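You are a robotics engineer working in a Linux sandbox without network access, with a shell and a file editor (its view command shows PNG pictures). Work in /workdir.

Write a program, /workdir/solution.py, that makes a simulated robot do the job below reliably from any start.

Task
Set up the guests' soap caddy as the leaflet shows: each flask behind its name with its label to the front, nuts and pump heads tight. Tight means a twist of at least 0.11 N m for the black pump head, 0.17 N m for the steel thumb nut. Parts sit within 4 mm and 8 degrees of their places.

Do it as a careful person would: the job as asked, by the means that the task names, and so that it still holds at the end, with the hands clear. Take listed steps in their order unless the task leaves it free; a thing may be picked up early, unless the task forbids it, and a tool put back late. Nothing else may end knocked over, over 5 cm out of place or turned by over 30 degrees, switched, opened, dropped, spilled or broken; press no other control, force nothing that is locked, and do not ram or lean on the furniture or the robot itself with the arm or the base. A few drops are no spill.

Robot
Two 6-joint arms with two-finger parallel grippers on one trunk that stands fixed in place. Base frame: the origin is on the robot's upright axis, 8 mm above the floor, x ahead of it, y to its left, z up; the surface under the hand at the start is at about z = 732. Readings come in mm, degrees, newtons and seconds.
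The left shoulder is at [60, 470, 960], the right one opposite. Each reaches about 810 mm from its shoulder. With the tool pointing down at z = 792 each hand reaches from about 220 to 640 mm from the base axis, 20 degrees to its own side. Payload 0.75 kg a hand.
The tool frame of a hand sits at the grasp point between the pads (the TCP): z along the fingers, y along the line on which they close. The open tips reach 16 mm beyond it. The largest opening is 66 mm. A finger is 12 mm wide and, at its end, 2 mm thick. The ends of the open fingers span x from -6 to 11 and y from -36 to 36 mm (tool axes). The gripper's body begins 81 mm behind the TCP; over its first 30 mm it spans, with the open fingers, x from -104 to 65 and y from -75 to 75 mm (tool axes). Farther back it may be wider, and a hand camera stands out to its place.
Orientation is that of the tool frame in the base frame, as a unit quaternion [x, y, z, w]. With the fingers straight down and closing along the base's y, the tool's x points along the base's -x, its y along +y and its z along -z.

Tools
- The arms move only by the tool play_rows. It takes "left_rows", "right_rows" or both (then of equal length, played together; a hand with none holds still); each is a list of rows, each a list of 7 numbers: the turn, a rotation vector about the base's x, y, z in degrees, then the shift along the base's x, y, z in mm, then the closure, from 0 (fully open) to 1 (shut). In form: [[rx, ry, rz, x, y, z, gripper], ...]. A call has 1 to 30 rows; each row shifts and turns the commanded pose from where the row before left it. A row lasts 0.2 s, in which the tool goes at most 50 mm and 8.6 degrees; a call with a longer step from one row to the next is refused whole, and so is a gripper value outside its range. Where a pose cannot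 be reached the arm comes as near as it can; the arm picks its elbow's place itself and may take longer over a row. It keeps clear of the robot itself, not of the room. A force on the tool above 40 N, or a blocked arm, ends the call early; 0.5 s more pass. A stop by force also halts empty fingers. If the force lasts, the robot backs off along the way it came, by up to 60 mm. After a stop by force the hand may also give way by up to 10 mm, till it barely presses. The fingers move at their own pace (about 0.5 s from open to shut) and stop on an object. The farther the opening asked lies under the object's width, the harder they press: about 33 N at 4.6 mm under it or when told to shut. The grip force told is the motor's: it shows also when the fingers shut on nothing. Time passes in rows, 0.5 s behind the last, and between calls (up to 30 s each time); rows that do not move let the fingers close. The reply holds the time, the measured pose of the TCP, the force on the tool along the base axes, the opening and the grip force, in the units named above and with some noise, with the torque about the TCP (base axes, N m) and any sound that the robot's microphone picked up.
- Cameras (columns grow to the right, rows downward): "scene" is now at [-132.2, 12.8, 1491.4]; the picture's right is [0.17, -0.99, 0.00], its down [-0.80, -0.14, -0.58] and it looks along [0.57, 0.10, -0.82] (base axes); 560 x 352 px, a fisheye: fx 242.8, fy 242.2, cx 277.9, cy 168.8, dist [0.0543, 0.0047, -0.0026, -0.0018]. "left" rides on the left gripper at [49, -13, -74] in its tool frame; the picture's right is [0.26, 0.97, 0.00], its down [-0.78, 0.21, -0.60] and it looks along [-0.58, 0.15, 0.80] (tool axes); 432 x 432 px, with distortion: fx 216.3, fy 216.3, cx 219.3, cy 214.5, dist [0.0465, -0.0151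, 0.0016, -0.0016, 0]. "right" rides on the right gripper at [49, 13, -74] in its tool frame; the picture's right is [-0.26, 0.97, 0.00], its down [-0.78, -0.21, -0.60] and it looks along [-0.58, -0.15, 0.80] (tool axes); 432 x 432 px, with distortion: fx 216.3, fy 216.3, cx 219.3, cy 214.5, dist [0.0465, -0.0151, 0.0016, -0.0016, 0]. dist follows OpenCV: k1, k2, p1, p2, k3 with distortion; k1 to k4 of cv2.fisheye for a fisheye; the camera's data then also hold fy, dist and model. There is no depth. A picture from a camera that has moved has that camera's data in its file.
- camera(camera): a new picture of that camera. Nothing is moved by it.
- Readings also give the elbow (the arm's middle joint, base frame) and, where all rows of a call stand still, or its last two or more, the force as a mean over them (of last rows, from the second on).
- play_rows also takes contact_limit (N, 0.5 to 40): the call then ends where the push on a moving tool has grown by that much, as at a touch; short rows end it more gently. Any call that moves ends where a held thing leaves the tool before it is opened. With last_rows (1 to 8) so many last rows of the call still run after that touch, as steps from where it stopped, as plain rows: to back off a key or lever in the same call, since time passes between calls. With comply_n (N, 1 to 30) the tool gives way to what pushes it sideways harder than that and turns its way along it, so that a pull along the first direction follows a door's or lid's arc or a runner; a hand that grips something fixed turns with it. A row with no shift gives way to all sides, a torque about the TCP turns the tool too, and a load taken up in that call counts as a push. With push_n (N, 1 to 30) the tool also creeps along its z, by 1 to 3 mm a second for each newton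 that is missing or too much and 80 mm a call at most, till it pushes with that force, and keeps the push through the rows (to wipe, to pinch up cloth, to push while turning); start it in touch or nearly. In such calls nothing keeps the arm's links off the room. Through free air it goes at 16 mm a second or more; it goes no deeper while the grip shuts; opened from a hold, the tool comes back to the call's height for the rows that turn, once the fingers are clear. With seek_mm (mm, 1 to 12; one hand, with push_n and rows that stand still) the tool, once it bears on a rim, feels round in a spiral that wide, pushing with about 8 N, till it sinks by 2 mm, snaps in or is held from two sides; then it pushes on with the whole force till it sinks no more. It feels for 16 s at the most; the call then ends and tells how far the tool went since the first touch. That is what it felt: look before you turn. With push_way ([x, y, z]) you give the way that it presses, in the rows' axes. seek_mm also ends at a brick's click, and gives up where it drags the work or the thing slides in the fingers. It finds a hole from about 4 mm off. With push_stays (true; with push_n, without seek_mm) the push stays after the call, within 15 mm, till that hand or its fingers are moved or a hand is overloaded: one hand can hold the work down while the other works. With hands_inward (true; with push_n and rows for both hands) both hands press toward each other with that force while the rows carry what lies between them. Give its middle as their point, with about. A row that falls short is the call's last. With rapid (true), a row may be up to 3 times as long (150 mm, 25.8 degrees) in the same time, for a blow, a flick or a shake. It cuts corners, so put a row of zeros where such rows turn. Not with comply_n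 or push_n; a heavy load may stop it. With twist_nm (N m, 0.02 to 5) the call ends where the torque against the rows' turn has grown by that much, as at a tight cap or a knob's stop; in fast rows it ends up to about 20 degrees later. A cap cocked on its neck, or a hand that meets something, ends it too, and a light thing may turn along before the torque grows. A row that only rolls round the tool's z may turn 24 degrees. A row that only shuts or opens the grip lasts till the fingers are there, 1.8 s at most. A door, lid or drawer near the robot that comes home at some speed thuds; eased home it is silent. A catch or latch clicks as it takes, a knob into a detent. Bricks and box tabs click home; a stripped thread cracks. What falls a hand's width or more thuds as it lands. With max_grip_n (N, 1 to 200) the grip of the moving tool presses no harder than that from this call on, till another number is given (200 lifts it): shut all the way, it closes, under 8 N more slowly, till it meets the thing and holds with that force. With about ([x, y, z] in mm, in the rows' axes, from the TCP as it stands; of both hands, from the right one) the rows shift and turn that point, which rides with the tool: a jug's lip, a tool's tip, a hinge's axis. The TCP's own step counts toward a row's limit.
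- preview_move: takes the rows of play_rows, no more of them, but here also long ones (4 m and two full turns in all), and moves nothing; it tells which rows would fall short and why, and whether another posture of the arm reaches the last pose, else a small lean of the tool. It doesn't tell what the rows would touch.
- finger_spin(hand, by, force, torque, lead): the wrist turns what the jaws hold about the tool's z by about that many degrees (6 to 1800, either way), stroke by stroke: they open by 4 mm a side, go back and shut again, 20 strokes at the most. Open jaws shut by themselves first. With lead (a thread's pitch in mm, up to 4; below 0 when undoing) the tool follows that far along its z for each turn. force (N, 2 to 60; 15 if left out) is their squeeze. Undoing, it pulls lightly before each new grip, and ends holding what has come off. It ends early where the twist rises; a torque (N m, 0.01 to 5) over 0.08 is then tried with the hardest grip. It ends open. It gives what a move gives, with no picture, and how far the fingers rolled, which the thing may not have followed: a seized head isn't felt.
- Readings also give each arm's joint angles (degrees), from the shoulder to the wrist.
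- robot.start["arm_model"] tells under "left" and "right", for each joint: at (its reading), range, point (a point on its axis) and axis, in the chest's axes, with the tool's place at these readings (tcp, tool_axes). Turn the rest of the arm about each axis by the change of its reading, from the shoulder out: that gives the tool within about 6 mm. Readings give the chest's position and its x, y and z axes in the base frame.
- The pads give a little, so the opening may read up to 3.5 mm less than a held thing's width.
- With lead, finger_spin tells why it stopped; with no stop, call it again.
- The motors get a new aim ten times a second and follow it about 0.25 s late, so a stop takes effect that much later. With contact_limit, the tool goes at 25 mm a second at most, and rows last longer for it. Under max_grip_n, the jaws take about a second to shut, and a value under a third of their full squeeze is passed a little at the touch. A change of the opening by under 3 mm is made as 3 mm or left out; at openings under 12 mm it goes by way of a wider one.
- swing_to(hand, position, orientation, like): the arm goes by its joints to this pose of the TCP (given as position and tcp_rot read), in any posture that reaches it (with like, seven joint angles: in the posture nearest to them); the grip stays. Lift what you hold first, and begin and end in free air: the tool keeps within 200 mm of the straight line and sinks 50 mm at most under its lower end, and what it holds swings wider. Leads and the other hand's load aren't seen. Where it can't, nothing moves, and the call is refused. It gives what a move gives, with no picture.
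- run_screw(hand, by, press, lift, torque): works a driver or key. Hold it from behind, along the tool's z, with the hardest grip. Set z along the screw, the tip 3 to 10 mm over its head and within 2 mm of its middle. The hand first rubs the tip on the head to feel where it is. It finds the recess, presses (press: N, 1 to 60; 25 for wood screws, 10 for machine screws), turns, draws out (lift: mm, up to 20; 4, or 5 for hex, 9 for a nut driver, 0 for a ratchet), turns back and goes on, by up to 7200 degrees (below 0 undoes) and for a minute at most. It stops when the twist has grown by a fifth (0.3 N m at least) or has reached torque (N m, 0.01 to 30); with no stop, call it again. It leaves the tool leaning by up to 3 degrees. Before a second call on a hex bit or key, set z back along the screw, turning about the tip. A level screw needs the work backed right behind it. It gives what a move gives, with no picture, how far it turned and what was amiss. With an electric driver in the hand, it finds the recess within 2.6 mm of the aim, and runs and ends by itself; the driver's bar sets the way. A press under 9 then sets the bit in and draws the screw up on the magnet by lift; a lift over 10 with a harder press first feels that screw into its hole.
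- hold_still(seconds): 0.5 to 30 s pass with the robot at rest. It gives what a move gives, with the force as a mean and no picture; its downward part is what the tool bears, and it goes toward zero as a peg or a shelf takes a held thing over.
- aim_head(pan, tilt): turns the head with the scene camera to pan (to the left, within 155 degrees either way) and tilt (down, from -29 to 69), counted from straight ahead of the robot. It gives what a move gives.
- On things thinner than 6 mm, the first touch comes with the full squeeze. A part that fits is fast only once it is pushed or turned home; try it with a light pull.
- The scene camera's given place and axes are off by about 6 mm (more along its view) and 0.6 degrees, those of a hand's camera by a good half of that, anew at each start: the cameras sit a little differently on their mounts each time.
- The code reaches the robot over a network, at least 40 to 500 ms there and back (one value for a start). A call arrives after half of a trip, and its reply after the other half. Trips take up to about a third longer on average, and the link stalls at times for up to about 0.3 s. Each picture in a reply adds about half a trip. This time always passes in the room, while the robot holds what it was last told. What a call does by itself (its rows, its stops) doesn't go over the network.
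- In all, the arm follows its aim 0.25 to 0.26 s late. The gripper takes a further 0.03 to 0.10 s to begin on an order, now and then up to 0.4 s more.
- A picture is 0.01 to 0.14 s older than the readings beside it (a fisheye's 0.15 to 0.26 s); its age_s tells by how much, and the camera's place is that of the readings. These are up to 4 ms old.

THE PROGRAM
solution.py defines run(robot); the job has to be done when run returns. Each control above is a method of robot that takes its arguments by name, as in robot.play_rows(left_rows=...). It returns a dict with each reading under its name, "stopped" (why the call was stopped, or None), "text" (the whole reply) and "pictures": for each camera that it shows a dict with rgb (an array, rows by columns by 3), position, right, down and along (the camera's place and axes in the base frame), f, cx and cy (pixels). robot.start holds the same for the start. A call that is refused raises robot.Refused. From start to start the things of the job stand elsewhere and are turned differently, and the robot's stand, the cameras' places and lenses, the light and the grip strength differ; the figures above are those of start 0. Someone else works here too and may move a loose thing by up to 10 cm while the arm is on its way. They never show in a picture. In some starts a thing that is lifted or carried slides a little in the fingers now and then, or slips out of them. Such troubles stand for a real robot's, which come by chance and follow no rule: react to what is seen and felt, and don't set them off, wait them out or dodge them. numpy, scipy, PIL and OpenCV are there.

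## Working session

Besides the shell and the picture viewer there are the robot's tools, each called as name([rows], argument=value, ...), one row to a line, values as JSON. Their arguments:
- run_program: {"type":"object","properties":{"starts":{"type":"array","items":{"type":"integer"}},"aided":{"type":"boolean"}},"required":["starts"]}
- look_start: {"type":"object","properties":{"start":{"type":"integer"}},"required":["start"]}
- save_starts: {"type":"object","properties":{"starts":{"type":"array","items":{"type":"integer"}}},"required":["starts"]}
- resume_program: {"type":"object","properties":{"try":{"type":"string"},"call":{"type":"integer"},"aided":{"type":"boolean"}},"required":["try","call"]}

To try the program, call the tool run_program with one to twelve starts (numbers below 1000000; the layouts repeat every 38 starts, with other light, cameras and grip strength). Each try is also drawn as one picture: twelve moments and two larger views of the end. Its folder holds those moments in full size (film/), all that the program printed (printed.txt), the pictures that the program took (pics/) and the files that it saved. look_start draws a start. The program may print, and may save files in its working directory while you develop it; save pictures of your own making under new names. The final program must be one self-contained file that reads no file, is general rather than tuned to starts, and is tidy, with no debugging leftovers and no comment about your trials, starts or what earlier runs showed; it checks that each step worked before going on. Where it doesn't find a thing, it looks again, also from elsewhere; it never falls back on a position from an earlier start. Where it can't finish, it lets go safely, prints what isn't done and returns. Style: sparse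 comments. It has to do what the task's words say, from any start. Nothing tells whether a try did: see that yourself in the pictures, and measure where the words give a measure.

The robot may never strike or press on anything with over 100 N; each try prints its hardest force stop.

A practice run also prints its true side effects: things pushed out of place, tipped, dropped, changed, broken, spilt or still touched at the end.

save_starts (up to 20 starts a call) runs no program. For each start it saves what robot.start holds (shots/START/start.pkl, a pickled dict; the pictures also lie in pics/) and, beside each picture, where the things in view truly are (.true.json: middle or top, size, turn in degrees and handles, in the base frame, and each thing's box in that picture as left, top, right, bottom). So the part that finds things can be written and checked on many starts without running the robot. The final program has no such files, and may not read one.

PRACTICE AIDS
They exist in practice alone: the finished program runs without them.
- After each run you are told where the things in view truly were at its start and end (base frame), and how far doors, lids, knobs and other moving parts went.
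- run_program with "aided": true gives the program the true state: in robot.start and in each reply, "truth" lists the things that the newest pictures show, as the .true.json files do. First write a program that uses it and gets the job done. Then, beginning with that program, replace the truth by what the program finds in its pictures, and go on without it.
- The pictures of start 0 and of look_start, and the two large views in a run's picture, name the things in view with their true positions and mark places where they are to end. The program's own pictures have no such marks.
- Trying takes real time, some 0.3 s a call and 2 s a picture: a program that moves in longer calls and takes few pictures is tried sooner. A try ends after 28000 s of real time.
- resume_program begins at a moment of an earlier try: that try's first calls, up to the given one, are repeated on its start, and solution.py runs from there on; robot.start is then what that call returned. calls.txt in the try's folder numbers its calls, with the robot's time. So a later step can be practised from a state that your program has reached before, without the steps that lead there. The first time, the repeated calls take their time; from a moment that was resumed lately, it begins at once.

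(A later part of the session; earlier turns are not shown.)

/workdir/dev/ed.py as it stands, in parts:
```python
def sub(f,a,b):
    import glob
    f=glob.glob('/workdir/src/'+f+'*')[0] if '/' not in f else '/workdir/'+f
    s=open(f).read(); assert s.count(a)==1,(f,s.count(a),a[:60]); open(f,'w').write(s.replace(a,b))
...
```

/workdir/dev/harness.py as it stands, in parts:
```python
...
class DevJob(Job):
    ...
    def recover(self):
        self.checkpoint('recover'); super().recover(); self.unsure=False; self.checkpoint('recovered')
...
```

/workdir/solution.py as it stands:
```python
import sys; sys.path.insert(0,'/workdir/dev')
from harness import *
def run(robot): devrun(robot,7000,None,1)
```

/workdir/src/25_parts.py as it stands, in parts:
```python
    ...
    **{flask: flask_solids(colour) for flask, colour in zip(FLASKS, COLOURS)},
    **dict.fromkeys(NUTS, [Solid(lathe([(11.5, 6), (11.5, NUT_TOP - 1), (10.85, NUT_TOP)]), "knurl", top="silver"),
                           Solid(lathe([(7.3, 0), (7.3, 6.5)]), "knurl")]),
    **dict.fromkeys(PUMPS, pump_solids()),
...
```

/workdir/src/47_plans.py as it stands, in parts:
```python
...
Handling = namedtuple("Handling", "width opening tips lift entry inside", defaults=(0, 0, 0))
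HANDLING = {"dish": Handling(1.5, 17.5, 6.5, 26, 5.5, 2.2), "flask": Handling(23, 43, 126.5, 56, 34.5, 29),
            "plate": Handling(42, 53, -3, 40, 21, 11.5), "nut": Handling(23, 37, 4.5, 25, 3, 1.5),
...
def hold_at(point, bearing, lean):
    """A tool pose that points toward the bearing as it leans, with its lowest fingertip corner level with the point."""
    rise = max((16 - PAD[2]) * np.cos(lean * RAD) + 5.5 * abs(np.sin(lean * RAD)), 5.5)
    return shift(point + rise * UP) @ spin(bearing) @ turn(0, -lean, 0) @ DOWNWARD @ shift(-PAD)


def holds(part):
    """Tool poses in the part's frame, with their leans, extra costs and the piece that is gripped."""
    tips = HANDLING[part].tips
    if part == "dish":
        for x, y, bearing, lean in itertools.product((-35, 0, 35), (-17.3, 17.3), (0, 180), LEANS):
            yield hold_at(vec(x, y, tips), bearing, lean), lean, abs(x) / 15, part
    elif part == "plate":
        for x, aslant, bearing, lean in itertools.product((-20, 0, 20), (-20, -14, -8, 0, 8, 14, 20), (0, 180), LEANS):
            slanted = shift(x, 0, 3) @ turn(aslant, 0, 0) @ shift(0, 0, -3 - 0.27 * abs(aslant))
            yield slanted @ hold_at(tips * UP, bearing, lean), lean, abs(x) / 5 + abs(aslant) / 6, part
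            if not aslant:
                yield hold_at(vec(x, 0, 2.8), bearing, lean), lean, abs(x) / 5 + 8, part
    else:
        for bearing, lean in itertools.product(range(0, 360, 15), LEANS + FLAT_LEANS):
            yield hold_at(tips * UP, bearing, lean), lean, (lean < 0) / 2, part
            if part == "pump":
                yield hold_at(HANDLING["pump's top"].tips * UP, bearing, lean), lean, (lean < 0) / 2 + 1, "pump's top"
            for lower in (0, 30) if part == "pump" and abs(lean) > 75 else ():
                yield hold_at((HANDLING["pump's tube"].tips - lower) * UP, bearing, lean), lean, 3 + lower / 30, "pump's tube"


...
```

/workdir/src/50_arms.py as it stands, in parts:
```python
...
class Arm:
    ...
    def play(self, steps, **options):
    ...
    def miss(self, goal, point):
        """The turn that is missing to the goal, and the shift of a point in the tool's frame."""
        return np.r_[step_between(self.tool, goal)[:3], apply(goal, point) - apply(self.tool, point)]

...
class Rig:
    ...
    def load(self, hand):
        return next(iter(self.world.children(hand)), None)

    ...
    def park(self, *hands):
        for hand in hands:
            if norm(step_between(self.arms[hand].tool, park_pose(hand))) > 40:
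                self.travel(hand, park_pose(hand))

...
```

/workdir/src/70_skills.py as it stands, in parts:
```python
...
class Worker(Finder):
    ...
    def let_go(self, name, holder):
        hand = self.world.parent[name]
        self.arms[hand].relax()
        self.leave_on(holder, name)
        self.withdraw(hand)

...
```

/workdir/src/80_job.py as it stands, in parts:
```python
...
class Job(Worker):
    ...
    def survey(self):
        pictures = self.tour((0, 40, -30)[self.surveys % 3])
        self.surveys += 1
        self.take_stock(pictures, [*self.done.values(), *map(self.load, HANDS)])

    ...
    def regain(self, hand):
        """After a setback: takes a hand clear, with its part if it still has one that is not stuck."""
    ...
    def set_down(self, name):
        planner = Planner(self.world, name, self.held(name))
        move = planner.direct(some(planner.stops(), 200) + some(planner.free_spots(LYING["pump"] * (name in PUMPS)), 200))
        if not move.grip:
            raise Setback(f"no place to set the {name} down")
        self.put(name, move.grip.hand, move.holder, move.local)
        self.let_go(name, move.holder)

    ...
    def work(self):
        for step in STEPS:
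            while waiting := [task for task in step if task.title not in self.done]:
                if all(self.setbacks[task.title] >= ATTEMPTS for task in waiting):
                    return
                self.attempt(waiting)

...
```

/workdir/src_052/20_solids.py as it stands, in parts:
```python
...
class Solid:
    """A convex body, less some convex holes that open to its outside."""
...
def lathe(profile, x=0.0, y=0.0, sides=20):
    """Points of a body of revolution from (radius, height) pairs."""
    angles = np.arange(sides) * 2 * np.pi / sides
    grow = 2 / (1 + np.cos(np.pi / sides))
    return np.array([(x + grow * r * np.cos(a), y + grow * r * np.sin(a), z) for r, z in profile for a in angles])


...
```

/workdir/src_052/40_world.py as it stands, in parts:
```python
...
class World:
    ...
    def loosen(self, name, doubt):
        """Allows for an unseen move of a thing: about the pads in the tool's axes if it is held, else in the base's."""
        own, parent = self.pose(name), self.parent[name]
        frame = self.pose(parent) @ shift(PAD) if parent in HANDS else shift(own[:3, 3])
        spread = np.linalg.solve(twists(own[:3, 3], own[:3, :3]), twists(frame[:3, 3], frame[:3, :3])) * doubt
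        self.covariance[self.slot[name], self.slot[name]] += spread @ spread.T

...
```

```bash
cd /workdir; cat src/60_finder.py src/70_skills.py
```

```text
# ---------------------------------------------------------------- finding the things

BORNE_OUT = 0.09


# Where a hand takes its pictures of the table: x, y toward its own side, yaw outward and lean.
TOUR = [(430, 400, -70, 0), (380, 170, -20, 0), (280, 110, -10, -8), (380, 130, 55, 0)]
SEARCH_ORDER = ("caddy", *FLASKS, "plate", "dish", "leaflet", "stand", *PUMPS, *NUTS)


def attitudes(name):
    """Groups of ways in which a thing may rest over the table, the likelier first."""
    if name in PUMPS:
        return [LYING["pump"]]
    if name in FLASKS:
        return [[np.eye(4)], LYING["flask"][:1]]
    return [[np.eye(4)] + [shift(0, 0, REST_TOP)] * (name == "plate")]


def perches(name):
    """The holes and seats in which a part may sit."""
    seats = [(task.holder, task.local) for step in STEPS for task in step if name in task.parts]
    return [("stand", shift(x, 0, STAND_TOP)) for x in SLOTS if name in PUMPS] + seats


class Finder(Rig):
    def __init__(self, robot):
        super().__init__(robot)
        self.handled = set()

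    def views(self, pictures, tint):
        return [(picture, depth_map(picture, self.bodies(picture.camera), tint)) for picture in self.recalled(pictures)]

    def weigh(self, pictures, name):
        """Fits a thing to earlier pictures, the most telling first, and tells how strongly they bear it out."""
        matches = [self.match(picture, name) for picture in self.recalled(pictures)]
        order = ranked((-support(match), picture) for match, picture in zip(matches, pictures) if match.length > 20)
        if order and order[0][0] < 0:
            matches = [self.fit(picture, name, lenient=False) for picture in self.recalled(k for _, k in order)]
        return sum(map(support, matches)) / (sum(match.length ** 0.5 for match in matches) + 8)

    def choose(self, pictures, name, holder, guesses, doubt):
        """Settles on the pose that the pictures bear out best, if they bear one out."""
        world = self.world
        world.forget(name)
        before = world.state()

        def trial(local):
            world.place(name, local, np.zeros(6), holder)
            world.loosen(name, doubt)
            result = (self.weigh(pictures, name), world.local[name], world.state())
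            self.tried(name, result[0])
            world.restore(before)
            return result

        results = sorted(map(trial, guesses), key=lambda result: -result[0])
        results += [trial(local) for score, local, _ in results[:2] if score > max(results[0][0] - 0.05, 0)]
        score, _, state = max(results, key=lambda result: result[0], default=(0, None, None))
        # Any two long edges, such as those of the empty recess, look somewhat like the dish.
        found = score > BORNE_OUT * (2 if name == "dish" and holder not in HANDS else 1)
        if found:
            world.restore(state)
        return found

    def search(self, pictures, name):
        world = self.world
        world.forget(name)
        for holder, local in perches(name):
            guesses = [local @ spin(yaw) for yaw in range(0, 360, 60 if name in PUMPS else 360)]
            doubt = (1, 1, 20 if name in PUMPS else 2, 1.5, 1.5, 0.5 if holder == "stand" else 3)
            if (holder in world.local and (holder == "stand" or name in self.handled)
                    and vacant(world, world.pose(holder) @ local) and self.choose(pictures, name, holder, guesses, doubt)):
                return True
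        # The hands' cameras are known well enough for a search only after they have seen something.
        views = self.views(pictures if world.things() else pictures[:1], tint_of(name))
        for group in attitudes(name):
            table, lying = world.pose("table"), tilt_of(group[0]) > 5
            doubt = (6, 6, 10, 5, 5, 4) if lying else (0, 0, 10 if name in FLASKS else 3, 5, 5, 0.1)
            found = [(score, local) for attitude in group
                     for score, local in likely_poses(views, table[2, 3], world.table_edge, name, attitude, 5)
                     if vacant(world, table @ local, "rest")]
            guesses = [local for score, local in found if score > (0.4 if lying else 0.7) * max(k for k, _ in found)]
            if self.choose(pictures, name, "table", guesses, doubt if world.things() else (0, 0, 4, 25, 15, 0.1)):
                if name in PUMPS:
                    self.choose(pictures, name, "table", [world.local[name] @ spin(k) for k in range(0, 360, 45)], doubt)
                if name == "plate" and "rest" not in world.local and world.local[name][2, 3] > REST_TOP / 2:
                    world.place("rest", shift(0, 0, -REST_TOP), (0.1, 0.1, 1, 2, 2, 0.1), name)
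                    world.attach("rest", "table")
                return name in world.local
        return False

    def tour(self, offset):
        """Pictures of the whole table."""
        self.park(*HANDS)
        pictures = [self.picture("scene")]
        for hand, side in SIDE.items():
            if not self.load(hand):
                self.arms[hand].open_to(FULL_OPENING)
            for x, y, yaw, lean in TOUR:
                view = shift(x - offset, (y + offset) * side, 1070) @ spin((yaw - offset / 2) * side) @ turn(0, -lean, 0)
                self.travel(hand, within_reach(hand, view @ DOWNWARD))
                pictures.append(self.picture(hand))
            self.park(hand)
            pictures.append(self.picture(hand))
        return pictures

    def take_stock(self, pictures, trusted=()):
        """Checks the known things against the pictures and searches them for the others."""
        world = self.world
        for name in SEARCH_ORDER:
            if name in world.local and name not in trusted:
                world.loosen(name, (0, 0, 2, 3, 3, 0))
                before = world.state()
                if self.weigh(pictures, name) < (0 if world.children(name) else BORNE_OUT):
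                    world.restore(before)
                    world.forget(name)
        for name in SEARCH_ORDER:
            if name in ("caddy", "plate") and not self.handled:
                world.table_edge = table_edge(self.views(pictures, "bare"), world.pose("table")[2, 3])
            if name not in world.local:
                self.search(pictures, name)

    def close_ups(self, points, count, subject=None):
        """Pictures of the points from several sides."""
        self.park(*HANDS)
        options, pictures = [view for hand in HANDS for view in self.vantages(hand, points, subject)], []
        while options and len(pictures) < count:
            _, hand, tool, way = ranked(options)[0]
            self.park(other(hand))
            self.arms[hand].open_to(FULL_OPENING)
            self.travel(hand, tool)
            pictures.append(self.look(hand, [name for name in ("caddy", "stand") if name in self.world.local])[0])
            options = [view for view in options if view[3] @ way < 0.82]
        return pictures

    def find_nozzle(self, picture, pump):
        """Corrects a pump's yaw if its nozzle is plainly elsewhere. Tells whether it was."""
        solids, others, doubt = SHAPES[pump], self.bodies(picture.camera, pump)[1:], vec(0.2, 0.2, 6, 0.5, 0.5, 0.5)
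        poses = [self.world.pose(pump) @ spin(yaw) for yaw in range(0, 360, 20)]
        matches = (Match(picture, [(solids[3:5], k), (solids[:3], k)] + others, k, np.diag(doubt ** 2)) for k in poses)
        if support(next(matches)) > -0.3 or support(best := max(matches, key=support)) < 1.8:
            return False
        self.world.local[pump] = self.world.local[pump] @ spin(yaw_of(inverse(poses[0]) @ best.pose))
        return True

    def find_label(self, flask):
        """Looks at a flask from the side until only one of its faces can have the label."""
        for _ in range(3):
            signs, options = self.world.labels.get(flask, np.zeros(4)), []
            faces = np.nonzero(signs > signs[0] - 0.6)[0]
            for face, hand in itertools.product(faces, HANDS) if len(faces) > 1 else ():
                pose = self.world.pose(flask) @ spin(90 * face)
                views = self.vantages(hand, apply(pose, box(11, (-23,), (55, 72, 90))), flask)
                options += [view for view in views if view[3] @ pose[:3, 1] > 0.33]
            if not options:
                return len(faces) == 1
            _, hand, tool, _ = ranked(options)[0]
            self.park(other(hand))
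            self.travel(hand, tool)
            self.look(hand, ["caddy", flask])
        return False
# ---------------------------------------------------------------- handling the parts

class Worker(Finder):
    def __init__(self, robot):
        super().__init__(robot)
        self.grips, self.turned = {}, {}

    def held(self, name):
        """The grip in which a part is held now, if any."""
        hand = self.world.parent.get(name)
        return self.grips[hand]._replace(tool=inverse(self.world.local[name])) if hand in HANDS else None

    def has_hold(self, hand):
        width = self.grips[hand].handling.width
        return max(width / 2, width - 4) < self.arms[hand].opening < width + 4

    def watch(self, hand, name, points):
        """Brings a free hand's camera to where it sees most of the points. Tells whether it could."""
        views = ranked(self.vantages(hand, points, name))
        if views:
            self.arms[hand].open_to(FULL_OPENING)
            self.travel(hand, views[0][2])
        return bool(views)

    def see(self, camera, name, *others):
        """Takes a picture and fits the thing. Tells whether it is where it was thought; None if it is out of view."""
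        world, before = self.world, self.world.local[name]
        marks = [k for k in dict.fromkeys(("plate" if self.turned else "caddy", "stand", *others)) if k in world.local]
        picture, matches = self.look(camera, [k for k in marks if k != name] + [name])
        if sum((matches[k].score - 0.25) * matches[k].length for k in others) < -20:
            raise Setback(f"the {others[-1]} is not where it was")
        if name in FLASKS and norm(step_between(before, world.local[name])[:3]) > 60:
            raise Setback(f"the label of the {name} is on another side")
        if name in PUMPS and world.parent[name] in FLASKS and self.find_nozzle(picture, name):
            raise Setback(f"the nozzle of the {name} has swung round")
        return fits(name, matches[name])

    def close_on(self, name, grip):
        arm = self.arms[grip.hand]
        arm.settle(self.world.pose(name) @ grip.tool, PAD, within=1, tries=5)
        arm.open_to(0)
        self.grips[grip.hand] = grip
        if not self.has_hold(grip.hand):
            raise Setback(f"the grip missed the {name}")

    def grasp(self, name, grip, stages=(APPROACH - 10, 20, 0)):
        """Closes in on a part along the fingers, with a look before each stage."""
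        world, arm = self.world, self.arms[grip.hand]
        arm.open_to(grip.handling.opening)
        self.travel(grip.hand, backed(world.pose(name) @ grip.tool, APPROACH))
        for distance in stages:
            world.loosen(name, (0, 0, 0.5, 1, 1, 0))
            if not self.see(grip.hand, name):
                raise Setback(f"the {name} is not where it was")
            arm.settle(backed(world.pose(name) @ grip.tool, distance), PAD, within=2, tries=3)
        if distance:
            arm.follow([backed(world.pose(name) @ grip.tool, distance * k / 3) for k in (2, 1, 0)], pace=10)
        self.close_on(name, grip)

    def withdraw(self, hand):
        """Opens the jaws and draws them back along the fingers, or upward where there is more room."""
        arm, opening, room = self.arms[hand], self.grips[hand].handling.opening, Room(self.world)
        arm.open_to(opening)
        ways = [[within_reach(hand, away(arm.tool, APPROACH * k / 4)) for k in (1, 2, 3, 4)] for away in (backed, raised)]
        along, upward = (sum(room.crowding(bulk_for(opening), tool) for tool in way) for way in ways)
        arm.follow(ways[int(upward + 1 < along)], pace=15)

    def take(self, name, hand, local):
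        self.world.place(name, local, np.zeros(6), hand)
        self.world.loosen(name, (1.5, 2, 1.5, 1, 0.3, 1.5))

    def pick(self, name, grip, aside):
        world, arm, holder = self.world, self.arms[grip.hand], self.world.parent[name]
        self.grasp(name, grip)
        self.handled.add(name)
        miss = apply(inverse(arm.tool) @ world.pose(name) @ grip.tool, PAD) - PAD
        self.take(name, grip.hand, shift(miss * vec(1, 0, 1)) @ inverse(grip.tool))
        start, lift = arm.tool, lift_from(holder, name)
        if holder in FLASKS or name in NUTS and holder == "caddy":
            self.swing(name, grip.hand, -3, -9, touching=True, pace=3)
        if aside[2, 3]:
            arm.follow([shift(aside[:3, 3] * (k, k, 1)) @ start for k in np.linspace(0, 1, 6)], pace=6)
        stopped = arm.follow([raised(aside @ start, lift * k / 6) for k in range(1, 7)], pace=12)
        if stopped or not self.see(grip.hand, name):
            raise Setback(f"the {name} did not come along")

    def carrying(self, name, holder, local, height=0.0):
        """The tool pose that has a held part at a height over a place, and the part's foot in the tool's frame."""
        grip = self.world.local[name]
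        return raised(self.world.pose(holder) @ local @ inverse(grip), height), grip[:3, 3]

    def check_load(self, name, cameras, around=()):
        self.world.loosen(name, (0.2, 0.7, 0.2, 0.4, 0.05, 0.6))
        seen = [self.see(camera, name, *around) for camera in cameras]
        if not self.has_hold(cameras[0]) or False in seen and True not in seen:
            raise Setback(f"the {name} is not in the hand as it was")

    def hover(self, name, holder, local, heights, cameras, around=()):
        """Brings a held part down over a place in stages, with looks in between."""
        arm = self.arms[cameras[0]]
        self.check_load(name, cameras, around)
        for height in heights:
            above = -arm.miss(*self.carrying(name, holder, local))[5]
            if above > height + 30:
                arm.follow([self.carrying(name, holder, local, k)[0] for k in np.linspace(above, height, 7)[1:]], pace=15)
            arm.settle(*self.carrying(name, holder, local, np.clip(above, height - 5, height)), within=1.5)
            self.check_load(name, cameras, around)

    def put(self, name, hand, holder, local):
        world, arm, cameras = self.world, self.arms[hand], [hand]
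        self.travel(hand, self.carrying(name, holder, local, lift_from(holder, name))[0])
        if holder in ("table", "rest"):
            self.hover(name, holder, local, [14], cameras)
            arm.lower(*self.carrying(name, holder, local), entry=0, until=-4)
            self.trace("lowered", name, holder, local)
            if -arm.miss(*self.carrying(name, holder, local))[5] > 8:
                raise Setback(f"something is under the {name}")
            return
        lift, entry = HANDLING[kind(name)][3:5]
        rim = apply(world.pose(holder) @ local, CORNERS[name][::2] * vec(0.7, 0.7, 0))
        if name not in PUMPS and self.watch(other(hand), name, np.r_[rim + UP * (entry + 4), rim + UP * (lift + 9)]):
            cameras.append(other(hand))
        around = [k for k in world.children("caddy") if k != "dish"] + ["caddy"]
        (self.nest if name == "dish" else self.insert)(name, holder, local, cameras, around)

    def nest(self, name, holder, local, cameras, around):
        """Dips one corner of the dish into its recess and slides it home against the rim."""
        arm, seat = self.arms[cameras[0]], self.world.pose(holder) @ local
        start, *way = (local @ tipped(seat, self.held(name), offset) for offset in (-4.5, 0, 3.5))
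        self.hover(name, holder, start, [20, 15], cameras, around)
        arm.lower(*self.carrying(name, holder, start), entry=6, until=-5)
        self.trace("lowered", name, holder, local)
        height = -arm.miss(*self.carrying(name, holder, start))[5]
        for aim in way:
            arm.follow([self.carrying(name, holder, aim, height - 1)[0]], pace=6, touching=True)
            self.trace("down", name, holder, local)

    def insert(self, name, holder, local, cameras, around):
        """Lowers a part into a seat. Where it catches, it is lifted and tried again a little to one side."""
        world, arm = self.world, self.arms[cameras[0]]
        lift, entry, inside = HANDLING[kind(name)][3:]
        self.hover(name, holder, local, [lift - 8, 30, entry + 9] if name in PUMPS else [entry + 13, entry + 9], cameras, around)
        for k in range(10):
            aside = apply(spin(137.5 * k), (np.sqrt(k) * (2 if name in FLASKS else 1.1), 0, 0))
            aim = shift(aside) @ local @ spin(0.4 * wrap(k, 3))
            entered = arm.lower(*self.carrying(name, holder, aim), entry, inside)
            self.trace("lowered", name, holder, local)
            if entered:
                arm.seat(*self.carrying(name, holder, aim))
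                self.check_load(name, cameras, around)
                self.trace("down", name, holder, local)
                if np.all(np.abs(step_between(local, world.pose(name, holder))[3:]) < (9, 9, 5)):
                    return
            arm.follow([self.carrying(name, holder, aim, entry + 13)[0]], pace=6)
            self.check_load(name, cameras, around)
        raise Setback(f"the {name} does not go into its place")

    def leave_on(self, holder, name):
        self.world.attach(name, holder)
        self.world.loosen(name, (1, 1, 1.5, 1.5, 1.5, 1.5))
        if holder != "table":
            self.world.loosen(holder, vec(0, 0, 0.3, 0.7, 0.7, 0) * (3 if name == "dish" else 1))

    def let_go(self, name, holder):
        hand = self.world.parent[name]
        self.arms[hand].relax()
        self.leave_on(holder, name)
        self.withdraw(hand)

    def bring(self, name, seats):
        """Sets a part into one of its seats, changing grips on the way if need be, and keeps hold of it."""
        for _ in range(4):
            planner = Planner(self.world, name, self.held(name))
            move = planner.best(seats)
            if not move.grip:
                raise Setback(f"no grip takes the {name} to its place")
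            self.planned(name, move)
            self.park(other(move.grip.hand))
            if not self.held(name):
                self.pick(name, move.grip, planner.direct(planner.exits, [(0, move.grip)]).aside)
            self.put(name, move.grip.hand, move.holder, move.local)
            if move.final:
                return
            self.let_go(name, move.holder)
            self.see(move.grip.hand, name)
        raise Setback(f"the {name} does not get to its place")

    def swing(self, name, hand, angle, sink=0.0, **options):
        """Turns a hand clockwise about a part's axis. Gives how far it went and why it stopped."""
        arm, axis = self.arms[hand], self.world.pose(name)[:3, 3]
        start = arm.tool
        path = [shift(axis - UP * sink * share) @ spin(-angle * share) @ shift(-axis) @ start
                for share in np.linspace(0, 1, int(abs(angle) / 7.6) + 2)[1:]]
        path = itertools.takewhile(lambda tool: self.world.joints_at(hand, tool)[2] > JOINT_LOW[2] - 8, path)
        stopped = arm.follow(list(path) or [start], **options)
        return wrap(yaw_of(start @ inverse(arm.tool)) - angle / 2) + angle / 2, stopped

    def stroke(self, name, task, hand, angle, firmly=False):
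        """Turns a gripped part along its thread. Tells whether it was felt to resist."""
        world, arm, thread = self.world, self.arms[hand], THREADS[kind(name)]
        turned, stopped = self.swing(name, hand, angle, thread.pitch * angle / 360, touching=True,
                                     pace=5 if firmly else 30, twist_nm=thread.firm if firmly else thread.snug)
        twist = arm.twist
        if firmly and name in NUTS and not stopped:
            # The pads slip on a snug nut; a quick roll of the wrist draws it up further than a slow one.
            stopped = arm.play([np.r_[23 * world.reading[hand][:3, 2], 0, 0, 0]], rapid=True)
            turned, twist = turned + 23, (twist + arm.twist) / 2
        self.turned[task.title] += turned
        self.stroked(name, task, hand, angle, firmly, turned, stopped, twist)
        sunk = thread.pitch * min(self.turned[task.title], thread.angle) / 360
        yaw = yaw_of(world.local[name]) - turned * (name in PUMPS) * (0.5 if firmly else 1)
        doubt = (0.2, 0.2, 0.1 if name in NUTS else 7 if stopped or firmly else 3, 0.5, 0.5, 0.4)
        world.place(name, task.local @ shift(0, 0, -sunk) @ spin(yaw), doubt, task.holder)
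        if name in PUMPS:
            world.loosen(task.holder, (0.1, 0.1, 0.5, 0.3, 0.3, 0))
        world.loosen("caddy", (0, 0, 0.2, 0.5, 0.5, 0))
        if stopped and "torque" not in stopped:
            raise Setback(stopped)
        return bool(stopped) or (twist > 0.105 and name in NUTS if firmly else twist > 0.17 + 0.04 * (name in PUMPS))

    def screw(self, name, task, grip=None):
        """Runs a part down its thread and tightens it. It may be in a grip already."""
        thread, resists, proofs = THREADS[kind(name)], False, 0
        if grip:
            self.stroke(name, task, grip.hand, max(best_stroke(self.world, name, [(0, grip)], 100)[1], 25))
        for count in range(70):
            left = thread.angle - self.turned[task.title]
            firmly = resists or left < 10
            grip, angle = self.grip_anew(name, grip, 40 if firmly else left, look=firmly or count % 2 == 0)
            resists = self.stroke(name, task, grip.hand, min(angle, 14) if firmly else angle, firmly)
            proofs = proofs + 1 if firmly and resists else max(proofs - 1, 0)
            if proofs == (4 if name in NUTS else 2):
                return self.withdraw(grip.hand)
            if left < (-100 if name in NUTS else -35) and not proofs:
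                self.turned[task.title] = thread.angle - 60
        raise Setback(f"the {name} does not get tight")

    def grip_anew(self, name, before, wanted, look):
        """Takes the best grip for the next stroke, a little higher than for carrying. Gives it and how far it can turn."""
        options = [(cost + 0.7 * bool(before and before.hand != grip.hand), grip._replace(tool=raised(grip.tool, 1.5)))
                   for cost, grip in ways_to_hold(name) if 0 <= grip.lean < 55]
        grip, angle = best_stroke(self.world, name, options, wanted)
        if angle < 10:
            raise Setback(f"no grip turns the {name}")
        if name in NUTS and before and before[:3] == grip[:3]:
            self.turn_back(name, grip, look)
        else:
            if before:
                self.withdraw(before.hand)
            self.park(other(grip.hand))
            self.grasp(name, grip, [APPROACH])
        return grip, angle

    def turn_back(self, name, grip, look):
        """Opens the jaws and takes them round a nut to where their stroke starts."""
        world, arm = self.world, self.arms[grip.hand]
        arm.open_to(grip.handling.opening)
        rolled = arm.joints[5] - world.joints_at(grip.hand, world.pose(name) @ grip.tool)[5]
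        gone = wrap(yaw_of(world.pose(name) @ grip.tool @ inverse(arm.tool)) - rolled) + rolled
        arm.follow([world.pose(name) @ spin(-k) @ grip.tool for k in np.linspace(gone, 0, int(abs(gone) / 7.6) + 2)[1:]])
        if look and self.see(grip.hand, "plate", name) is False:
            raise Setback("the plate is not where it was")
        self.close_on(name, grip)
```

```bash
cd /workdir; cat src/80_job.py; cat dev/harness.py; cat dev/mkdev.sh dev/p.sh dev/build.py dev/ed.py
```

```text
# ---------------------------------------------------------------- the job

ATTEMPTS = 6


class Job(Worker):
    def __init__(self, robot):
        super().__init__(robot)
        self.done, self.setbacks, self.surveys, self.unsure = {}, Counter(), 0, True

    def begin(self):
        for hand, arm in self.arms.items():
            arm.follow([raised(arm.tool, max(1060 - arm.tool[2, 3], 0))])
            arm.drive(np.linspace(arm.joints, joints_for(hand, park_pose(hand)), 12)[1:])
        self.call("aim_head", pan=0, tilt=50)
        for hand in HANDS:
            self.gauge_camera(hand)

    def survey(self):
        pictures = self.tour((0, 40, -30)[self.surveys % 3])
        self.surveys += 1
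        self.take_stock(pictures, [*self.done.values(), *map(self.load, HANDS)])

    def miss(self, name, task):
        """How far a part is from its seat: tilt, yaw, sideways and upward."""
        pose = inverse(task.local) @ self.world.pose(name, task.holder)
        yaw = 0 if name in NUTS else min(abs(wrap(yaw_of(pose) - k)) for k in task.yaws)
        return vec(tilt_of(pose), yaw, norm(pose[:2, 3]), pose[2, 3])

    def part_for(self, task):
        """The part in the hand or on this seat, else one that stands near, else one that lies."""
        world = self.world
        begun = [k for step in STEPS for k in step if k.title in self.turned and k.title != task.title]
        names = [name for name in task.parts if name not in self.done.values() and not any(self.is_on(name, k) for k in begun)]
        known = [name for name in names if name in world.local and task.holder in world.local]
        name = min(known, default=names[0], key=lambda k: (
            not self.held(k), self.miss(k, task)[0] > 45, self.miss(k, task)[2]))
        if name in PUMPS and not self.held(name) and (not known or tilt_of(world.pose(name)) > 45):
            if known or "stand" in world.local:
                points = (apply(world.pose(name), CORNERS[name]) if known
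                          else apply(world.pose("stand"), box(SLOTS, (-45, 0, 45), (25,))))
                self.search(self.close_ups(points, 4, name if known else None), name)
        if name not in world.local or task.holder not in world.local:
            raise Setback(f"the {kind(name)} or its place is not to be seen")
        return name

    def is_on(self, name, task):
        return self.world.parent.get(name) == task.holder and self.miss(name, task)[2] < 10

    def perform(self, task):
        name, grip = self.part_for(task), None
        if name in FLASKS and not self.held(name):
            self.find_label(name)
        if not (self.is_on(name, task) and (task.title in self.turned or np.all(self.miss(name, task) < (4, 7, 3.5, 3)))):
            self.turned.pop(task.title, None)
            seats = [Move(0, None, task.holder, task.local @ spin(yaw), True) for yaw in task.yaws]
            if name in PUMPS:
                seats += [Move(15 + abs(yaw) / 60, None, task.holder, task.local @ spin(yaw), True) for yaw in range(-160, 181, 20)]
            self.bring(name, seats)
            grip = self.held(name)
            if kind(name) not in THREADS:
                self.let_go(name, task.holder)
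        if kind(name) in THREADS:
            if grip:
                self.park(other(grip.hand))
            self.leave_on(task.holder, name)
            self.turned.setdefault(task.title, 0)
            self.screw(name, task, grip)
        self.inspect(name, task)
        self.done[task.title] = name

    def inspect(self, name, task):
        world, thread = self.world, THREADS.get(kind(name))
        sunk = thread.pitch * thread.angle / 360 if thread else 0
        yaw = yaw_of(world.pose(name, task.holder))
        seat = task.local @ shift(0, 0, -sunk) @ spin(yaw if thread else 90 * round(yaw / 90))
        world.place(name, seat, (1, 0.8, 2, 1.5, 1.5, 1.5), task.holder)
        if not any([self.see(hand, name) for hand in HANDS]):
            pictures = self.close_ups(apply(world.pose(name), CORNERS[name][1::2]), 2, name)
            if not pictures or self.weigh(pictures, name) <= 0:
                raise Setback(f"the {name} is not in its place")
        if name in FLASKS:
            self.find_label(name)
        self.trace("left", name, task.holder, task.local)
        if np.any(self.miss(name, task) > (4, 180 if thread else 7, 3.5, 3 - sunk)):
            raise Setback(f"the {name} does not sit right")
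        world.pin(name, task.holder, seat, (0.4, 0.4, FREE, 1.2, 1.2, 0.5))

    def regain(self, hand):
        """After a setback: takes a hand clear, with its part if it still has one that is not stuck."""
        world, arm, name = self.world, self.arms[hand], self.load(hand)
        arm.relax()
        if name and self.has_hold(hand):
            height = apply(world.pose(name, "table"), CORNERS[name])[:, 2].min()
            rise = np.clip(190 - height, 0, lift_from(None, name))
            if not arm.follow([within_reach(hand, raised(arm.tool, rise * k / 4)) for k in (1, 2, 3, 4)], pace=12):
                if self.find_in_hand(name, hand):
                    return
                self.set_down(name)
        if name:
            world.forget(name)
        if hand in self.grips and (name or Room(world).gaps(bulk_for(FULL_OPENING), arm.tool).min() < 25):
            self.withdraw(hand)

    def find_in_hand(self, name, hand):
        """Finds out how far a part has swung between the pads. Tells whether it could."""
        world, pictures = self.world, [self.picture(hand)]
        if self.watch(other(hand), name, apply(world.pose(name), CORNERS[name])):
            pictures.append(self.picture(other(hand)))
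        kept = world.state()
        guesses = [shift(PAD) @ turn(0, k, 0) @ shift(-PAD) @ world.local[name] for k in (0, -12, 12, -25, 25, -45, 45, -70, 70)]
        found = self.choose(pictures, name, hand, guesses, (1.5, 5, 1.5, 4, 0.3, 4))
        if found:
            world.labels.update(kept["labels"])
        else:
            world.restore(kept)
        return found

    def set_down(self, name):
        planner = Planner(self.world, name, self.held(name))
        move = planner.direct(some(planner.stops(), 200) + some(planner.free_spots(LYING["pump"] * (name in PUMPS)), 200))
        if not move.grip:
            raise Setback(f"no place to set the {name} down")
        self.put(name, move.grip.hand, move.holder, move.local)
        self.let_go(name, move.holder)

    def recover(self):
        for hand in HANDS:
            self.regain(hand)
        self.survey()

    def work(self):
        for step in STEPS:
            while waiting := [task for task in step if task.title not in self.done]:
                if all(self.setbacks[task.title] >= ATTEMPTS for task in waiting):
                    return
                self.attempt(waiting)

    def attempt(self, tasks):
        task = min(tasks, key=lambda task: self.setbacks[task.title])
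        try:
            if self.unsure:
                self.recover()
                self.unsure = False
            task = min((task for task in tasks if self.setbacks[task.title] < ATTEMPTS), key=self.precedence)
            self.perform(task)
            self.finished(task)
        except (Setback, self.robot.Refused) as setback:
            print(f"Setback at the {task.title}: {setback}")
            self.setbacks[task.title] += 1
            self.unsure = True

    def precedence(self, task):
        """A part in the hand comes first. Seats are filled from the side that is far from the loose parts."""
        world = self.world
        loose = [world.pose(name)[:3, 3] for name in world.things()
                 if kind(name) == kind(task.parts[0]) and name not in self.done.values()]
        far = norm((world.pose(task.holder) @ task.local)[:3, 3] - np.mean(loose, axis=0)) if loose and task.holder in world.local else 0
        return not any(map(self.held, task.parts)), self.setbacks[task.title] // 2, -far

    def finish(self):
        """Leaves both hands empty and clear of the work."""
        for hand in HANDS * 2:
            try:
                self.regain(hand)
                if self.load(hand):
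                    self.set_down(self.load(hand))
                self.park(hand)
            except (Setback, self.robot.Refused) as setback:
                print(setback)
        undone = [task.title for step in STEPS for task in step if task.title not in self.done]
        print("Not done: " + ", ".join(undone) if undone else "The caddy is set up.")


def run(robot):
    job = Job(robot)
    try:
        job.begin()
        job.work()
    finally:
        job.finish()
from core import *
import core, traceback
class DevJob(Job):
    n=0; calls=0; truth=None
    def call(self,control,**k):
        self.calls+=1
        super().call(control,**k); r=self.readings
        if r.get('truth'): self.truth=r['truth']
        pickle.dump((self.calls,control,k,{a:b for a,b in r.items() if a not in('pictures','text')},{h:self.world.pose(h) for h in HANDS}),open('calls.pkl','ab'))
        if r['stopped'] and 'torque grew' not in r['stopped'] or extra(r): print('!! [%d]'%self.calls,control,r['stopped'],extra(r))
        return r['stopped']
    def snap(self,camera):
        self.calls+=1; r=self.robot.camera(camera=camera); self.last=r['pictures'][camera]
        if r.get('truth'): self.truth=r['truth']
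        return Picture(camera,self.last,self.readings)
    def save(self,pic,marks=(),tag=''):
        w=self.world; d=dict(self.last)
        pickle.dump(dict(n=self.n,tag=f'[{self.calls}] {pic.camera} {tag}',hand=pic.camera,pic=d,pose=pic.pose,free=np.packbits(pic.free>.5),truth=self.truth,poses={k:w.pose(k) for k in w.local},
            reply={k:v for k,v in pic.readings.items() if k not in('pictures','truth','text')},marks=list(marks)),open('shots.pkl','ab'))
        self.n+=1
    looking=False
    def picture(self,camera):
        p=super().picture(camera)
        if not self.looking: print(f'#{self.n} [{self.calls}] {camera} plain'); self.save(p)
        return p
    def err(self,k):
        c=[tpose(t) for t in self.truth or [] if KIND.get(t['name'],'?') in k]
        return f' e{min((step_between(p,self.world.pose(k)) for p in c),key=lambda e:norm(e[3:]))[2:]}' if c else ''
    def look(self,camera,names):
        self.looking=True
        try: pic,M=super().look(camera,names)
        finally: self.looking=False
        out=[f'{k[:6]} {m.score:.2f}/{m.length:.0f}/{m.surprise:.1f}'+(self.err(k) if k in('caddy',names[-1]) else '') for k,m in M.items() if m.length or k==names[-1]]
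        print(f'#{self.n} [{self.calls}] {camera}',' | '.join(out))
        self.save(pic,[(m.outline.pixels,m.agreement) for m in M.values() if m.length],names[-1] if names else '')
        return pic,M
    def trace(self,tag,name,holder,local):
        w=self.world; h=w.parent[name]; r=self.readings
        print(f'  [{self.calls}] {tag} {name}',step_between(local,w.pose(name,holder)),*([r[h+'_wrist_force'],r[h+'_grip_width']] if h in HANDS else []))
    def checkpoint(self,tag=''):
        pickle.dump((self.world.__dict__,{h:(a.lead,a.closure) for h,a in self.arms.items()},{k:v for k,v in self.__dict__.items() if k not in('robot','world','arms','readings','last')}),open(f'state_{self.calls}.pkl','wb'))
        print('** CHECKPOINT',self.calls,'t',self.readings['time'],'cpu',round(time.process_time()),tag,flush=True)
    def restore(self,run,call):
        W,A,D=pickle.load(open(rundir(run)+f'/state_{call}.pkl','rb')); self.world.__dict__.update(W); self.__dict__.update(D); self.n=0
        for h,(l,c) in A.items(): self.arms[h].lead,self.arms[h].closure=l,c
    def planned(self,name,m):
        g=m.grip; print(f'== [{self.calls}] {name} {g.hand} lean {g.lean} w{g.handling.width} to {m.holder} cost {m.cost:.1f}',m.local[:3,3],round(yaw_of(m.local)),m.final,flush=True)
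    def stroked(self,name,task,h,angle,firmly,turned,stopped,twist):
        r=self.readings; w=self.world; T=self.truth or []; C=[t['yaw'] for t in T if ('bottle caddy' if name in NUTS else task.holder.split()[0]) in t['name']]
        y=[int(wrap(c-t["yaw"])) for t in T for c in C if kind(name) in t["name"] and norm(t["centre"]-w.pose(name)[:3,3])<35]
        print(f'  [{self.calls}] stroke {name} {h[0]}{self.grips[h].lean} w{r[h+"_grip_width"]} {"FIRM"*bool(firmly)} {turned:.0f}/{angle:.0f} sum {self.turned[task.title]:.0f} {"STOP"*bool(stopped)} Tz {twist:.2f} g{r[h+"_grip_force"]:.0f} y{y} F',np.round(r[h+'_wrist_force']),'pad',apply(inverse(w.pose(name))@w.pose(h),PAD))
    def tried(self,name,score):
        if name=='step': return print('   step',score[2:])
        self.scores=getattr(self,'scores',[])+[round(float(score),2)]
    def choose(self,pictures,name,holder,*a):
        self.scores=[]; r=super().choose(pictures,name,holder,*a)
        print('   choose',name,holder,self.scores,r,*([self.world.pose(name)[:3,3],self.err(name)] if r else [])); return r
    stop=None
    def finished(self,task):
        self.checkpoint('done '+task.title)
        if DevJob.stop and len(self.done)>=DevJob.stop: raise StopIteration
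    def recover(self):
        self.checkpoint('recover'); super().recover(); self.unsure=False; self.checkpoint('recovered')
def verdict(T):
    C=[tpose(t) for t in T if 'bottle caddy' in t['name']]; out=[]
    want={'dish':[(0,-31.1,17)],'teal':[(-62,ROW,81)],'pink':[(0,ROW,81)],'orange':[(62,ROW,81)],'lock':[(0,ROW,134)],'nut':[(x,ROW,145) for x in POSTS],'pump':[(x,ROW-7,113) for x in SLOTS]}
    for t in T if C else []:
        for k,W in want.items():
            if k in t['name']:
                e=min((apply(inverse(C[0]),t['centre'])-w for w in W),key=norm); y=wrap(t['yaw']-yaw_of(C[0]),180 if k in('dish','lock') else 1 if k=='nut' else 360)
                out.append(k[:2]+('' if norm(e)<3 and abs(e[2])<1.6 and abs(y)<5 else f'{e}/{y:.0f}'))
    return ' '.join(out)
def devrun(robot,sec=7000,resume=None,stop=None):
    out=sys.stdout; sys.stdout=open('log.txt','w',buffering=1)
    watchdog(sec); job=DevJob(robot)
    if resume: job.restore(*resume)
    else: job.begin()
    DevJob.stop=stop
    try: job.work()
    except StopIteration: pass
    except BaseException as e: print('!! CRASH',traceback.format_exc()); job.checkpoint('crash')
    job.finish(); job.checkpoint('end'); job.snap('scene'); sys.stdout=out
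    L=open('log.txt').read().split('\n'); n=0
    O=[]
    for l in L:
        if l.startswith('** '): n=l.split()[2]
        if l.startswith(('Setback','!!')+(() if stop else ('Not done','The caddy'))): O.append(f'{n} '+l.replace('Setback at the ','').replace('play_rows ','')[:90])
    print(*O[:7],*O[7:][-1:],sep='\n')
    print('pecks',sum('lowered' in l for l in L),'moves',sum(l.startswith('==') for l in L),'cpu',round(time.process_time()),verdict([t for t in job.truth or [] if not stop or 'bottle caddy' in t['name'] or any(KIND.get(t['name'],'?') in k for k in job.done.values())]))
#!/bin/bash
# mkdev.sh [resume-tuple]
cat > /workdir/solution.py <<EOT
import sys; sys.path.insert(0,'/workdir/dev')
from harness import *
def run(robot): devrun(robot,${2:-7000},${1:-None},${3:-None})
EOT
#!/bin/bash
# p.sh RUN [grep-pattern] [width] [keep errors]
f=$(ls -d /workdir/runs/$1* | tail -1)/log.txt
if [ -n "$4" ]; then cat $f; else sed -E 's/ e\[[^]]*\]//g' $f; fi | sed -E 's/\| stand [^|]*//; s/\.0([],])/\1/g; s/  +/ /g; s/\[ /[/g' | grep -v ' plain$' | grep -E "${2:-.}" | cut -c1-${3:-170}
import glob,re,sys
parts=[open(f).read().strip('\n') for f in sorted(glob.glob('/workdir/src/*.py'))]
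text='\n\n\n'.join(parts)+'\n'
text=re.sub(r'(?m)^ *self\.(rig\.)?(trace|planned|stroked|tried|finished)\(.*\n','',text)
out=sys.argv[1] if len(sys.argv)>1 else '/workdir/solution.py'
compile(text,out,'exec'); open(out,'w').write(text); print(out,len(text.splitlines()),'lines; longest',max(map(len,text.splitlines())))
def sub(f,a,b):
    import glob
    f=glob.glob('/workdir/src/'+f+'*')[0] if '/' not in f else '/workdir/'+f
    s=open(f).read(); assert s.count(a)==1,(f,s.count(a),a[:60]); open(f,'w').write(s.replace(a,b))
def swap(f,a,b,new):
    """replace from a up to (not including) b"""
    import glob
    f=glob.glob('/workdir/src/'+f+'*')[0] if '/' not in f else '/workdir/'+f
    s=open(f).read(); i=s.index(a); j=s.index(b,i+1) if b else len(s); open(f,'w').write(s[:i]+new+s[j:])
```

```bash
cd /workdir/dev; cat > /tmp/e1.py <<'E'
from ed import *
sub('25','''    **dict.fromkeys(NUTS, [Solid(lathe([(11.5, 6), (11.5, NUT_TOP - 1), (10.85, NUT_TOP)]), "knurl", top="silver"),
                           Solid(lathe([(7.3, 0), (7.3, 6.5)]), "knurl")]),''','''    **dict.fromkeys(NUTS, [Solid(lathe([(11.5, 5), (11.5, 14.4)]), "knurl"), Solid(lathe([(7.3, 0), (7.3, 5.5)]), "knurl"),
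                           Solid(lathe([(11.5, 14.4), (10.3, NUT_TOP)]), "post", top="silver")]),''')
sub('70','''        self.world.loosen(name, (1.5, 2, 1.5, 1, 0.3, 1.5))''','''        self.world.loosen(name, vec(1.5, 2, 1.5, 1, 0.3, 1.5) * play_of(name))''')
sub('70','''        self.world.loosen(name, (0.2, 0.7, 0.2, 0.4, 0.05, 0.6))''','''        self.world.loosen(name, vec(0.2, 0.7, 0.2, 0.4, 0.05, 0.6) * play_of(name))''')
sub('70','''class Worker(Finder):''','''def play_of(name):
    """A nut is too light to swing between the pads, and too small for a picture to tell its tilt."""
    return np.repeat([0.3 if name in NUTS else 1, 1], 3)


class Worker(Finder):''')
sub('47','"dish": Handling(1.5, 17.5, 6.5, 26','"dish": Handling(1.5, 17.5, 4.8, 26')
sub('47','''        for x, y, bearing, lean in itertools.product((-35, 0, 35), (-17.3, 17.3), (0, 180), LEANS):
            yield hold_at(vec(x, y, tips), bearing, lean), lean, abs(x) / 15, part''','''        for x, y, higher, bearing, lean in itertools.product((-35, 0, 35), (-17.3, 17.3), (0, 2.7), (0, 180), LEANS):
            yield hold_at(vec(x, y, tips + higher), bearing, lean), lean, abs(x) / 15 + higher / 2, part''')
E
python3 /tmp/e1.py 2>&1 || PYTHONPATH=. python3 /tmp/e1.py; cat core.py | head -60; cat off.py t_f2.py par.sh
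```

```text
Traceback (most recent call last):
  File "/tmp/e1.py", line 1, in <module>
    from ed import *
ModuleNotFoundError: No module named 'ed'
import glob,sys,os
os.environ.setdefault('OPENBLAS_NUM_THREADS','1')
sys.path.insert(0,'/workdir/dev')
import pickle,time,json
from lib0 import loadshots,scatter,watchdog,extra
for _f in sorted(glob.glob('/workdir/src/*.py')):
    exec(compile(open(_f).read(),_f,'exec'))
np.set_printoptions(suppress=True,linewidth=200,precision=1)
cv2.setNumThreads(1)
def rundir(k): return sorted(glob.glob(f'/workdir/runs/{k}*'))[-1]
def draw(pic,marks=(),size=(432,432),roi=None,gam=0.6,text=''):
    im=(255*(pic.rgb[...,::-1]/255.)**gam).astype(np.uint8).copy()
    m=(pic.free<.5); im[m,0]=np.minimum(im[m,0].astype(int)+25,255)
    H,W=im.shape[:2]; x0,y0,x1,y1=0,0,W,H
    if roi is not None:
        lo,hi=roi.min(0),roi.max(0); c=(lo+hi)/2; asp=size[0]/size[1]; w=min(max(hi[0]-lo[0]+16,(hi[1]-lo[1]+16)*asp),W,H*asp); h=w/asp
        x0=int(np.clip(c[0]-w/2,0,W-w)); y0=int(np.clip(c[1]-h/2,0,H-h)); x1=x0+int(w); y1=y0+int(h)
    sc=np.array(size)/[x1-x0,y1-y0]
    im=cv2.resize(im[y0:y1,x0:x1],size,interpolation=cv2.INTER_CUBIC)
    for px,good in marks:
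        for p,g in zip(px,good):
            q=((p-[x0,y0]+.5)*sc-.5)
            cv2.circle(im,(int(q[0]*8),int(q[1]*8)),8 if sc[0]>2.2 else 3,(0,255,0) if g>.3 else (0,0,255),-1,cv2.LINE_AA,3)
    if not pic.fisheye: im=im[::-1,::-1].copy()
    for i,t in enumerate(text.split('\n')):
        cv2.putText(im,t,(3,14+15*i),0,.45,(0,0,0),3); cv2.putText(im,t,(3,14+15*i),0,.45,(0,255,255),1)
    return im
def montage(ims,nc,fn='/workdir/pics/m.png'):
    ims=list(ims)
    while len(ims)%nc: ims.append(ims[0]*0)
    cv2.imwrite(fn,np.vstack([np.hstack(ims[i:i+nc]) for i in range(0,len(ims),nc)]))
KIND={'black bottle caddy':'caddy','steel drip dish':'dish','silver lock plate':'plate','grey plate rest':'rest','grey drying stand':'stand','teal shampoo flask':'teal flask','pink conditioner flask':'pink flask','orange shower gel flask':'orange flask','steel thumb nut':'nut','black pump head':'pump'}
def tpose(t):
    p=shift(*t['centre'])@spin(t['yaw'])
    return p@shift(0,7,25) if 'pump' in t['name'] else p@shift(0,0,-t['size'][2]/2)
def true_poses(T):
    out={}; n={'nut':list(NUTS),'pump':list(PUMPS)}
    for t in T:
        k=KIND.get(t['name'])
        if k: out[n[k].pop(0) if k in n else k]=tpose(t)
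    return out
from core import *
def state(run,call=None):
    d=rundir(run); call=call or min(int(f.split('_')[-1][:-4]) for f in glob.glob(d+'/state_*.pkl') if int(f.split('_')[-1][:-4])>20)
    W,A,D=pickle.load(open(d+f'/state_{call}.pkl','rb')); w=World(); w.__dict__.update(W); return w
def why(w,name,n=12,hand=None):
    room=Room(w,[name]); out=[]
    for c,g in ways_to_hold(name):
        if hand and g.hand!=hand: continue
        t=w.pose(name)@g.tool; J=[w.joints_at(g.hand,a) for a in (t,raised(t,28),backed(t,56))]
        m=min(np.minimum(j-JOINT_LOW,JOINT_HIGH-j).min() for j in J); gaps=np.min([room.gaps(bulk_for(g.handling.opening),a) for a in (t,raised(t,25),backed(t,28))],axis=0)
        out.append((-min(m,3)-min(gaps.min(),3),g.hand,g.lean,g.tool[:3,3],J[0],m,gaps.min(),gaps.argmin()))
    for o in sorted(out,key=lambda k:k[0])[:n]: print(*o[1:5],'margin %.0f gap %.0f piece %d'%o[5:])
class Off(Job):
    def __init__(self,run,call=None):
        d=rundir(run); self.dir=d; cs=sorted(int(f.split('_')[-1][:-4]) for f in glob.glob(d+'/state_*.pkl')); call=call or cs[0]
        self.S=[s for s in loadshots(d+'/shots.pkl') if int(s['tag'][1:].split(']')[0])>call]
        class R: start=self.S[0]['reply']
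        super().__init__(R); W,A,D=pickle.load(open(d+f'/state_{call}.pkl','rb')); self.world.__dict__.update(W); self.__dict__.update(D); self.scores=[]; self.txt=[]
    def snap(self,camera): return Picture(camera,self.cur['pic'],self.readings)
    def pics(self,S):
        out=[]
        for s in S: self.cur=s; self.note(s['reply']); out.append(self.picture(s['hand']))
        self.T={t['name']+str(np.round(np.array(t['centre'])/20)):t for s in S for t in s['truth'] or []}.values()
        return out
    def tour_pics(self):
        i=next(k for k,s in enumerate(self.S) if s['hand']=='scene'); j=next((k for k,s in enumerate(self.S) if k>i and (s['tag'].split()[2:] or s['hand']=='scene')),None)
        return self.pics(self.S[i:j])
    def tried(self,name,v): self.scores.append((v,self.world.pose(name)[:3,3]))
    def search(self,pics,name):
        self.scores=[]; ok=super().search(pics,name); w=self.world
        if not self.scores: return ok
        v,p=max(self.scores,key=lambda k:k[0]); o=[k for k,q in self.scores if norm(p-q)>25]
        c=[tpose(t) for t in self.T if KIND.get(t['name'],'?') in name]; e=min([norm(k[:3,3]-p) for k in c],default=0)
        self.txt.append(f'{name[:2] if name in FLASKS else kind(name)[:2]} {v*100:.0f}'+(f'/{max(o)*100:.0f}' if o else '')+('' if ok else ' NO')+(f' e{e:.0f}' if e>14 else '')); return ok
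from off import *
for run in eval(sys.argv[1]):
    j=Off(run); t0=time.time(); j.take_stock(j.tour_pics()); print(run,'|'.join(j.txt),f'{time.time()-t0:.0f}s',flush=True)
#!/bin/bash
# par.sh script "expr-of-starts" args
s=$1; L=$2; shift; shift
timeout 560 python3 /workdir/dev/$s "($L)[0::2]" "$@" > /workdir/dev/o1.txt 2>&1 &
timeout 560 python3 /workdir/dev/$s "($L)[1::2]" "$@" > /workdir/dev/o2.txt 2>&1
wait; cat /workdir/dev/o1.txt /workdir/dev/o2.txt
```

```bash
cd /workdir/dev; cat > /tmp/e1.py <<'E'
from ed import *
sub('80','''        if np.any(self.miss(name, task) > (4, 180''','''        if np.any(self.miss(name, task) > (5, 180''')
sub('80','''    def recover(self):
        for hand in HANDS:
            self.regain(hand)
        self.survey()
''','''    def recover(self):
        """Takes stock anew, unless a part is still in hand and there was a survey last time."""
        for hand in HANDS:
            self.regain(hand)
        loads = [self.load(hand) for hand in HANDS if self.load(hand)]
        self.surveyed = not (loads and self.surveyed)
        if self.surveyed:
            for name in {"dish", "plate"}.intersection(loads):
                self.set_down(name)
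            self.survey()
''')
sub('80','''self.done, self.setbacks, self.surveys, self.unsure = {}, Counter(), 0, True''','''self.done, self.setbacks = {}, Counter()
        self.surveys, self.surveyed, self.unsure = 0, False, True''')
sub('80','''    def finish(self):
        """Leaves both hands empty and clear of the work."""
        for hand in HANDS * 2:
            try:
                self.regain(hand)
                if self.load(hand):
                    self.set_down(self.load(hand))
                self.park(hand)
''','''    def lay_down(self, name):
        """Lowers a part on the spot until something bears it."""
        self.arms[self.world.parent[name]].play([vec(0, 0, 0, 0, 0, -12)] * 30, contact_limit=TOUCH + 3)
        self.let_go(name, "table")

    def finish(self):
        """Leaves both hands empty and clear of the work."""
        for release, hand in itertools.product((self.set_down, self.set_down, self.lay_down), HANDS):
            try:
                if release == self.set_down:
                    self.regain(hand)
                if self.load(hand):
                    release(self.load(hand))
                self.park(hand)
''')
E
PYTHONPATH=. python3 /tmp/e1.py; cd /workdir; ls runs | tail -20; timeout 580 dev/par.sh t_f2.py "['052_start380','052_start381','052_start382','052_start383','052_start384','052_start385','052_start388','052_start389']"
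```

```text
048_start384
049_start384
050_start384
051_start386
052_start380
052_start381
052_start382
052_start383
052_start384
052_start385
052_start386
052_start388
052_start389
052_start390
053_start391
053_start392
053_start393
053_start394
053_start396
053_start398
052_start380 ca 25/-6|te 24|pi 28|or 28|pl 40|di 39|le 18/-15|st 31|pu 33|pu 31|pu 30|nu 35/35|nu 35 58s
052_start382 ca 15/-6|te 28 e25|pi 30 e22|or 29 e20|pl 39 e17|di 29/13 e21|le 25|st 29 e14|pu 20 e15|pu 17 e16|pu 26 e17|nu 32/32|nu 32 e15 53s
052_start384 ca 20/-9|te 18|pi 25|or 30|pl 40|di 40|le 24|st 28|pu 27|pu 24|pu 21|nu 33/32|nu 32 57s
052_start388 ca 22/-8|te 25 e15|pi 29 e16|or 27 e15|pl 39|di 36|le 33/-21|st 30|pu 32|pu 35|pu 34|nu 34/31|nu 31 65s
052_start381 ca 19/-7|te 27|pi 31|or 31|pl 37|di 42|le 30|st 31|pu 28|pu 26|pu 30|nu 34/34|nu 34 58s
052_start383 ca 21/-4|te 24|pi 30|or 32|pl 40|di 41|le 30|st 29|pu 17|pu 18|pu 23|nu 33/32|nu 32 52s
052_start385 ca 23/-8|te 21|pi 30|or 28|pl 38|di 40|le 23|st 32|pu 32|pu 32|pu 33|nu 36/28|nu 28 59s
052_start389 ca 20/-8|te 25|pi 30|or 28|pl 39|di 39|le 32|st 32/4|pu 26|pu 31|pu 32|nu 34/30|nu 30 66s
```

```bash
cd /workdir; dev/mkdev.sh; cat solution.py
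```

```text
import sys; sys.path.insert(0,'/workdir/dev')
from harness import *
def run(robot): devrun(robot,7000,None,None)
```

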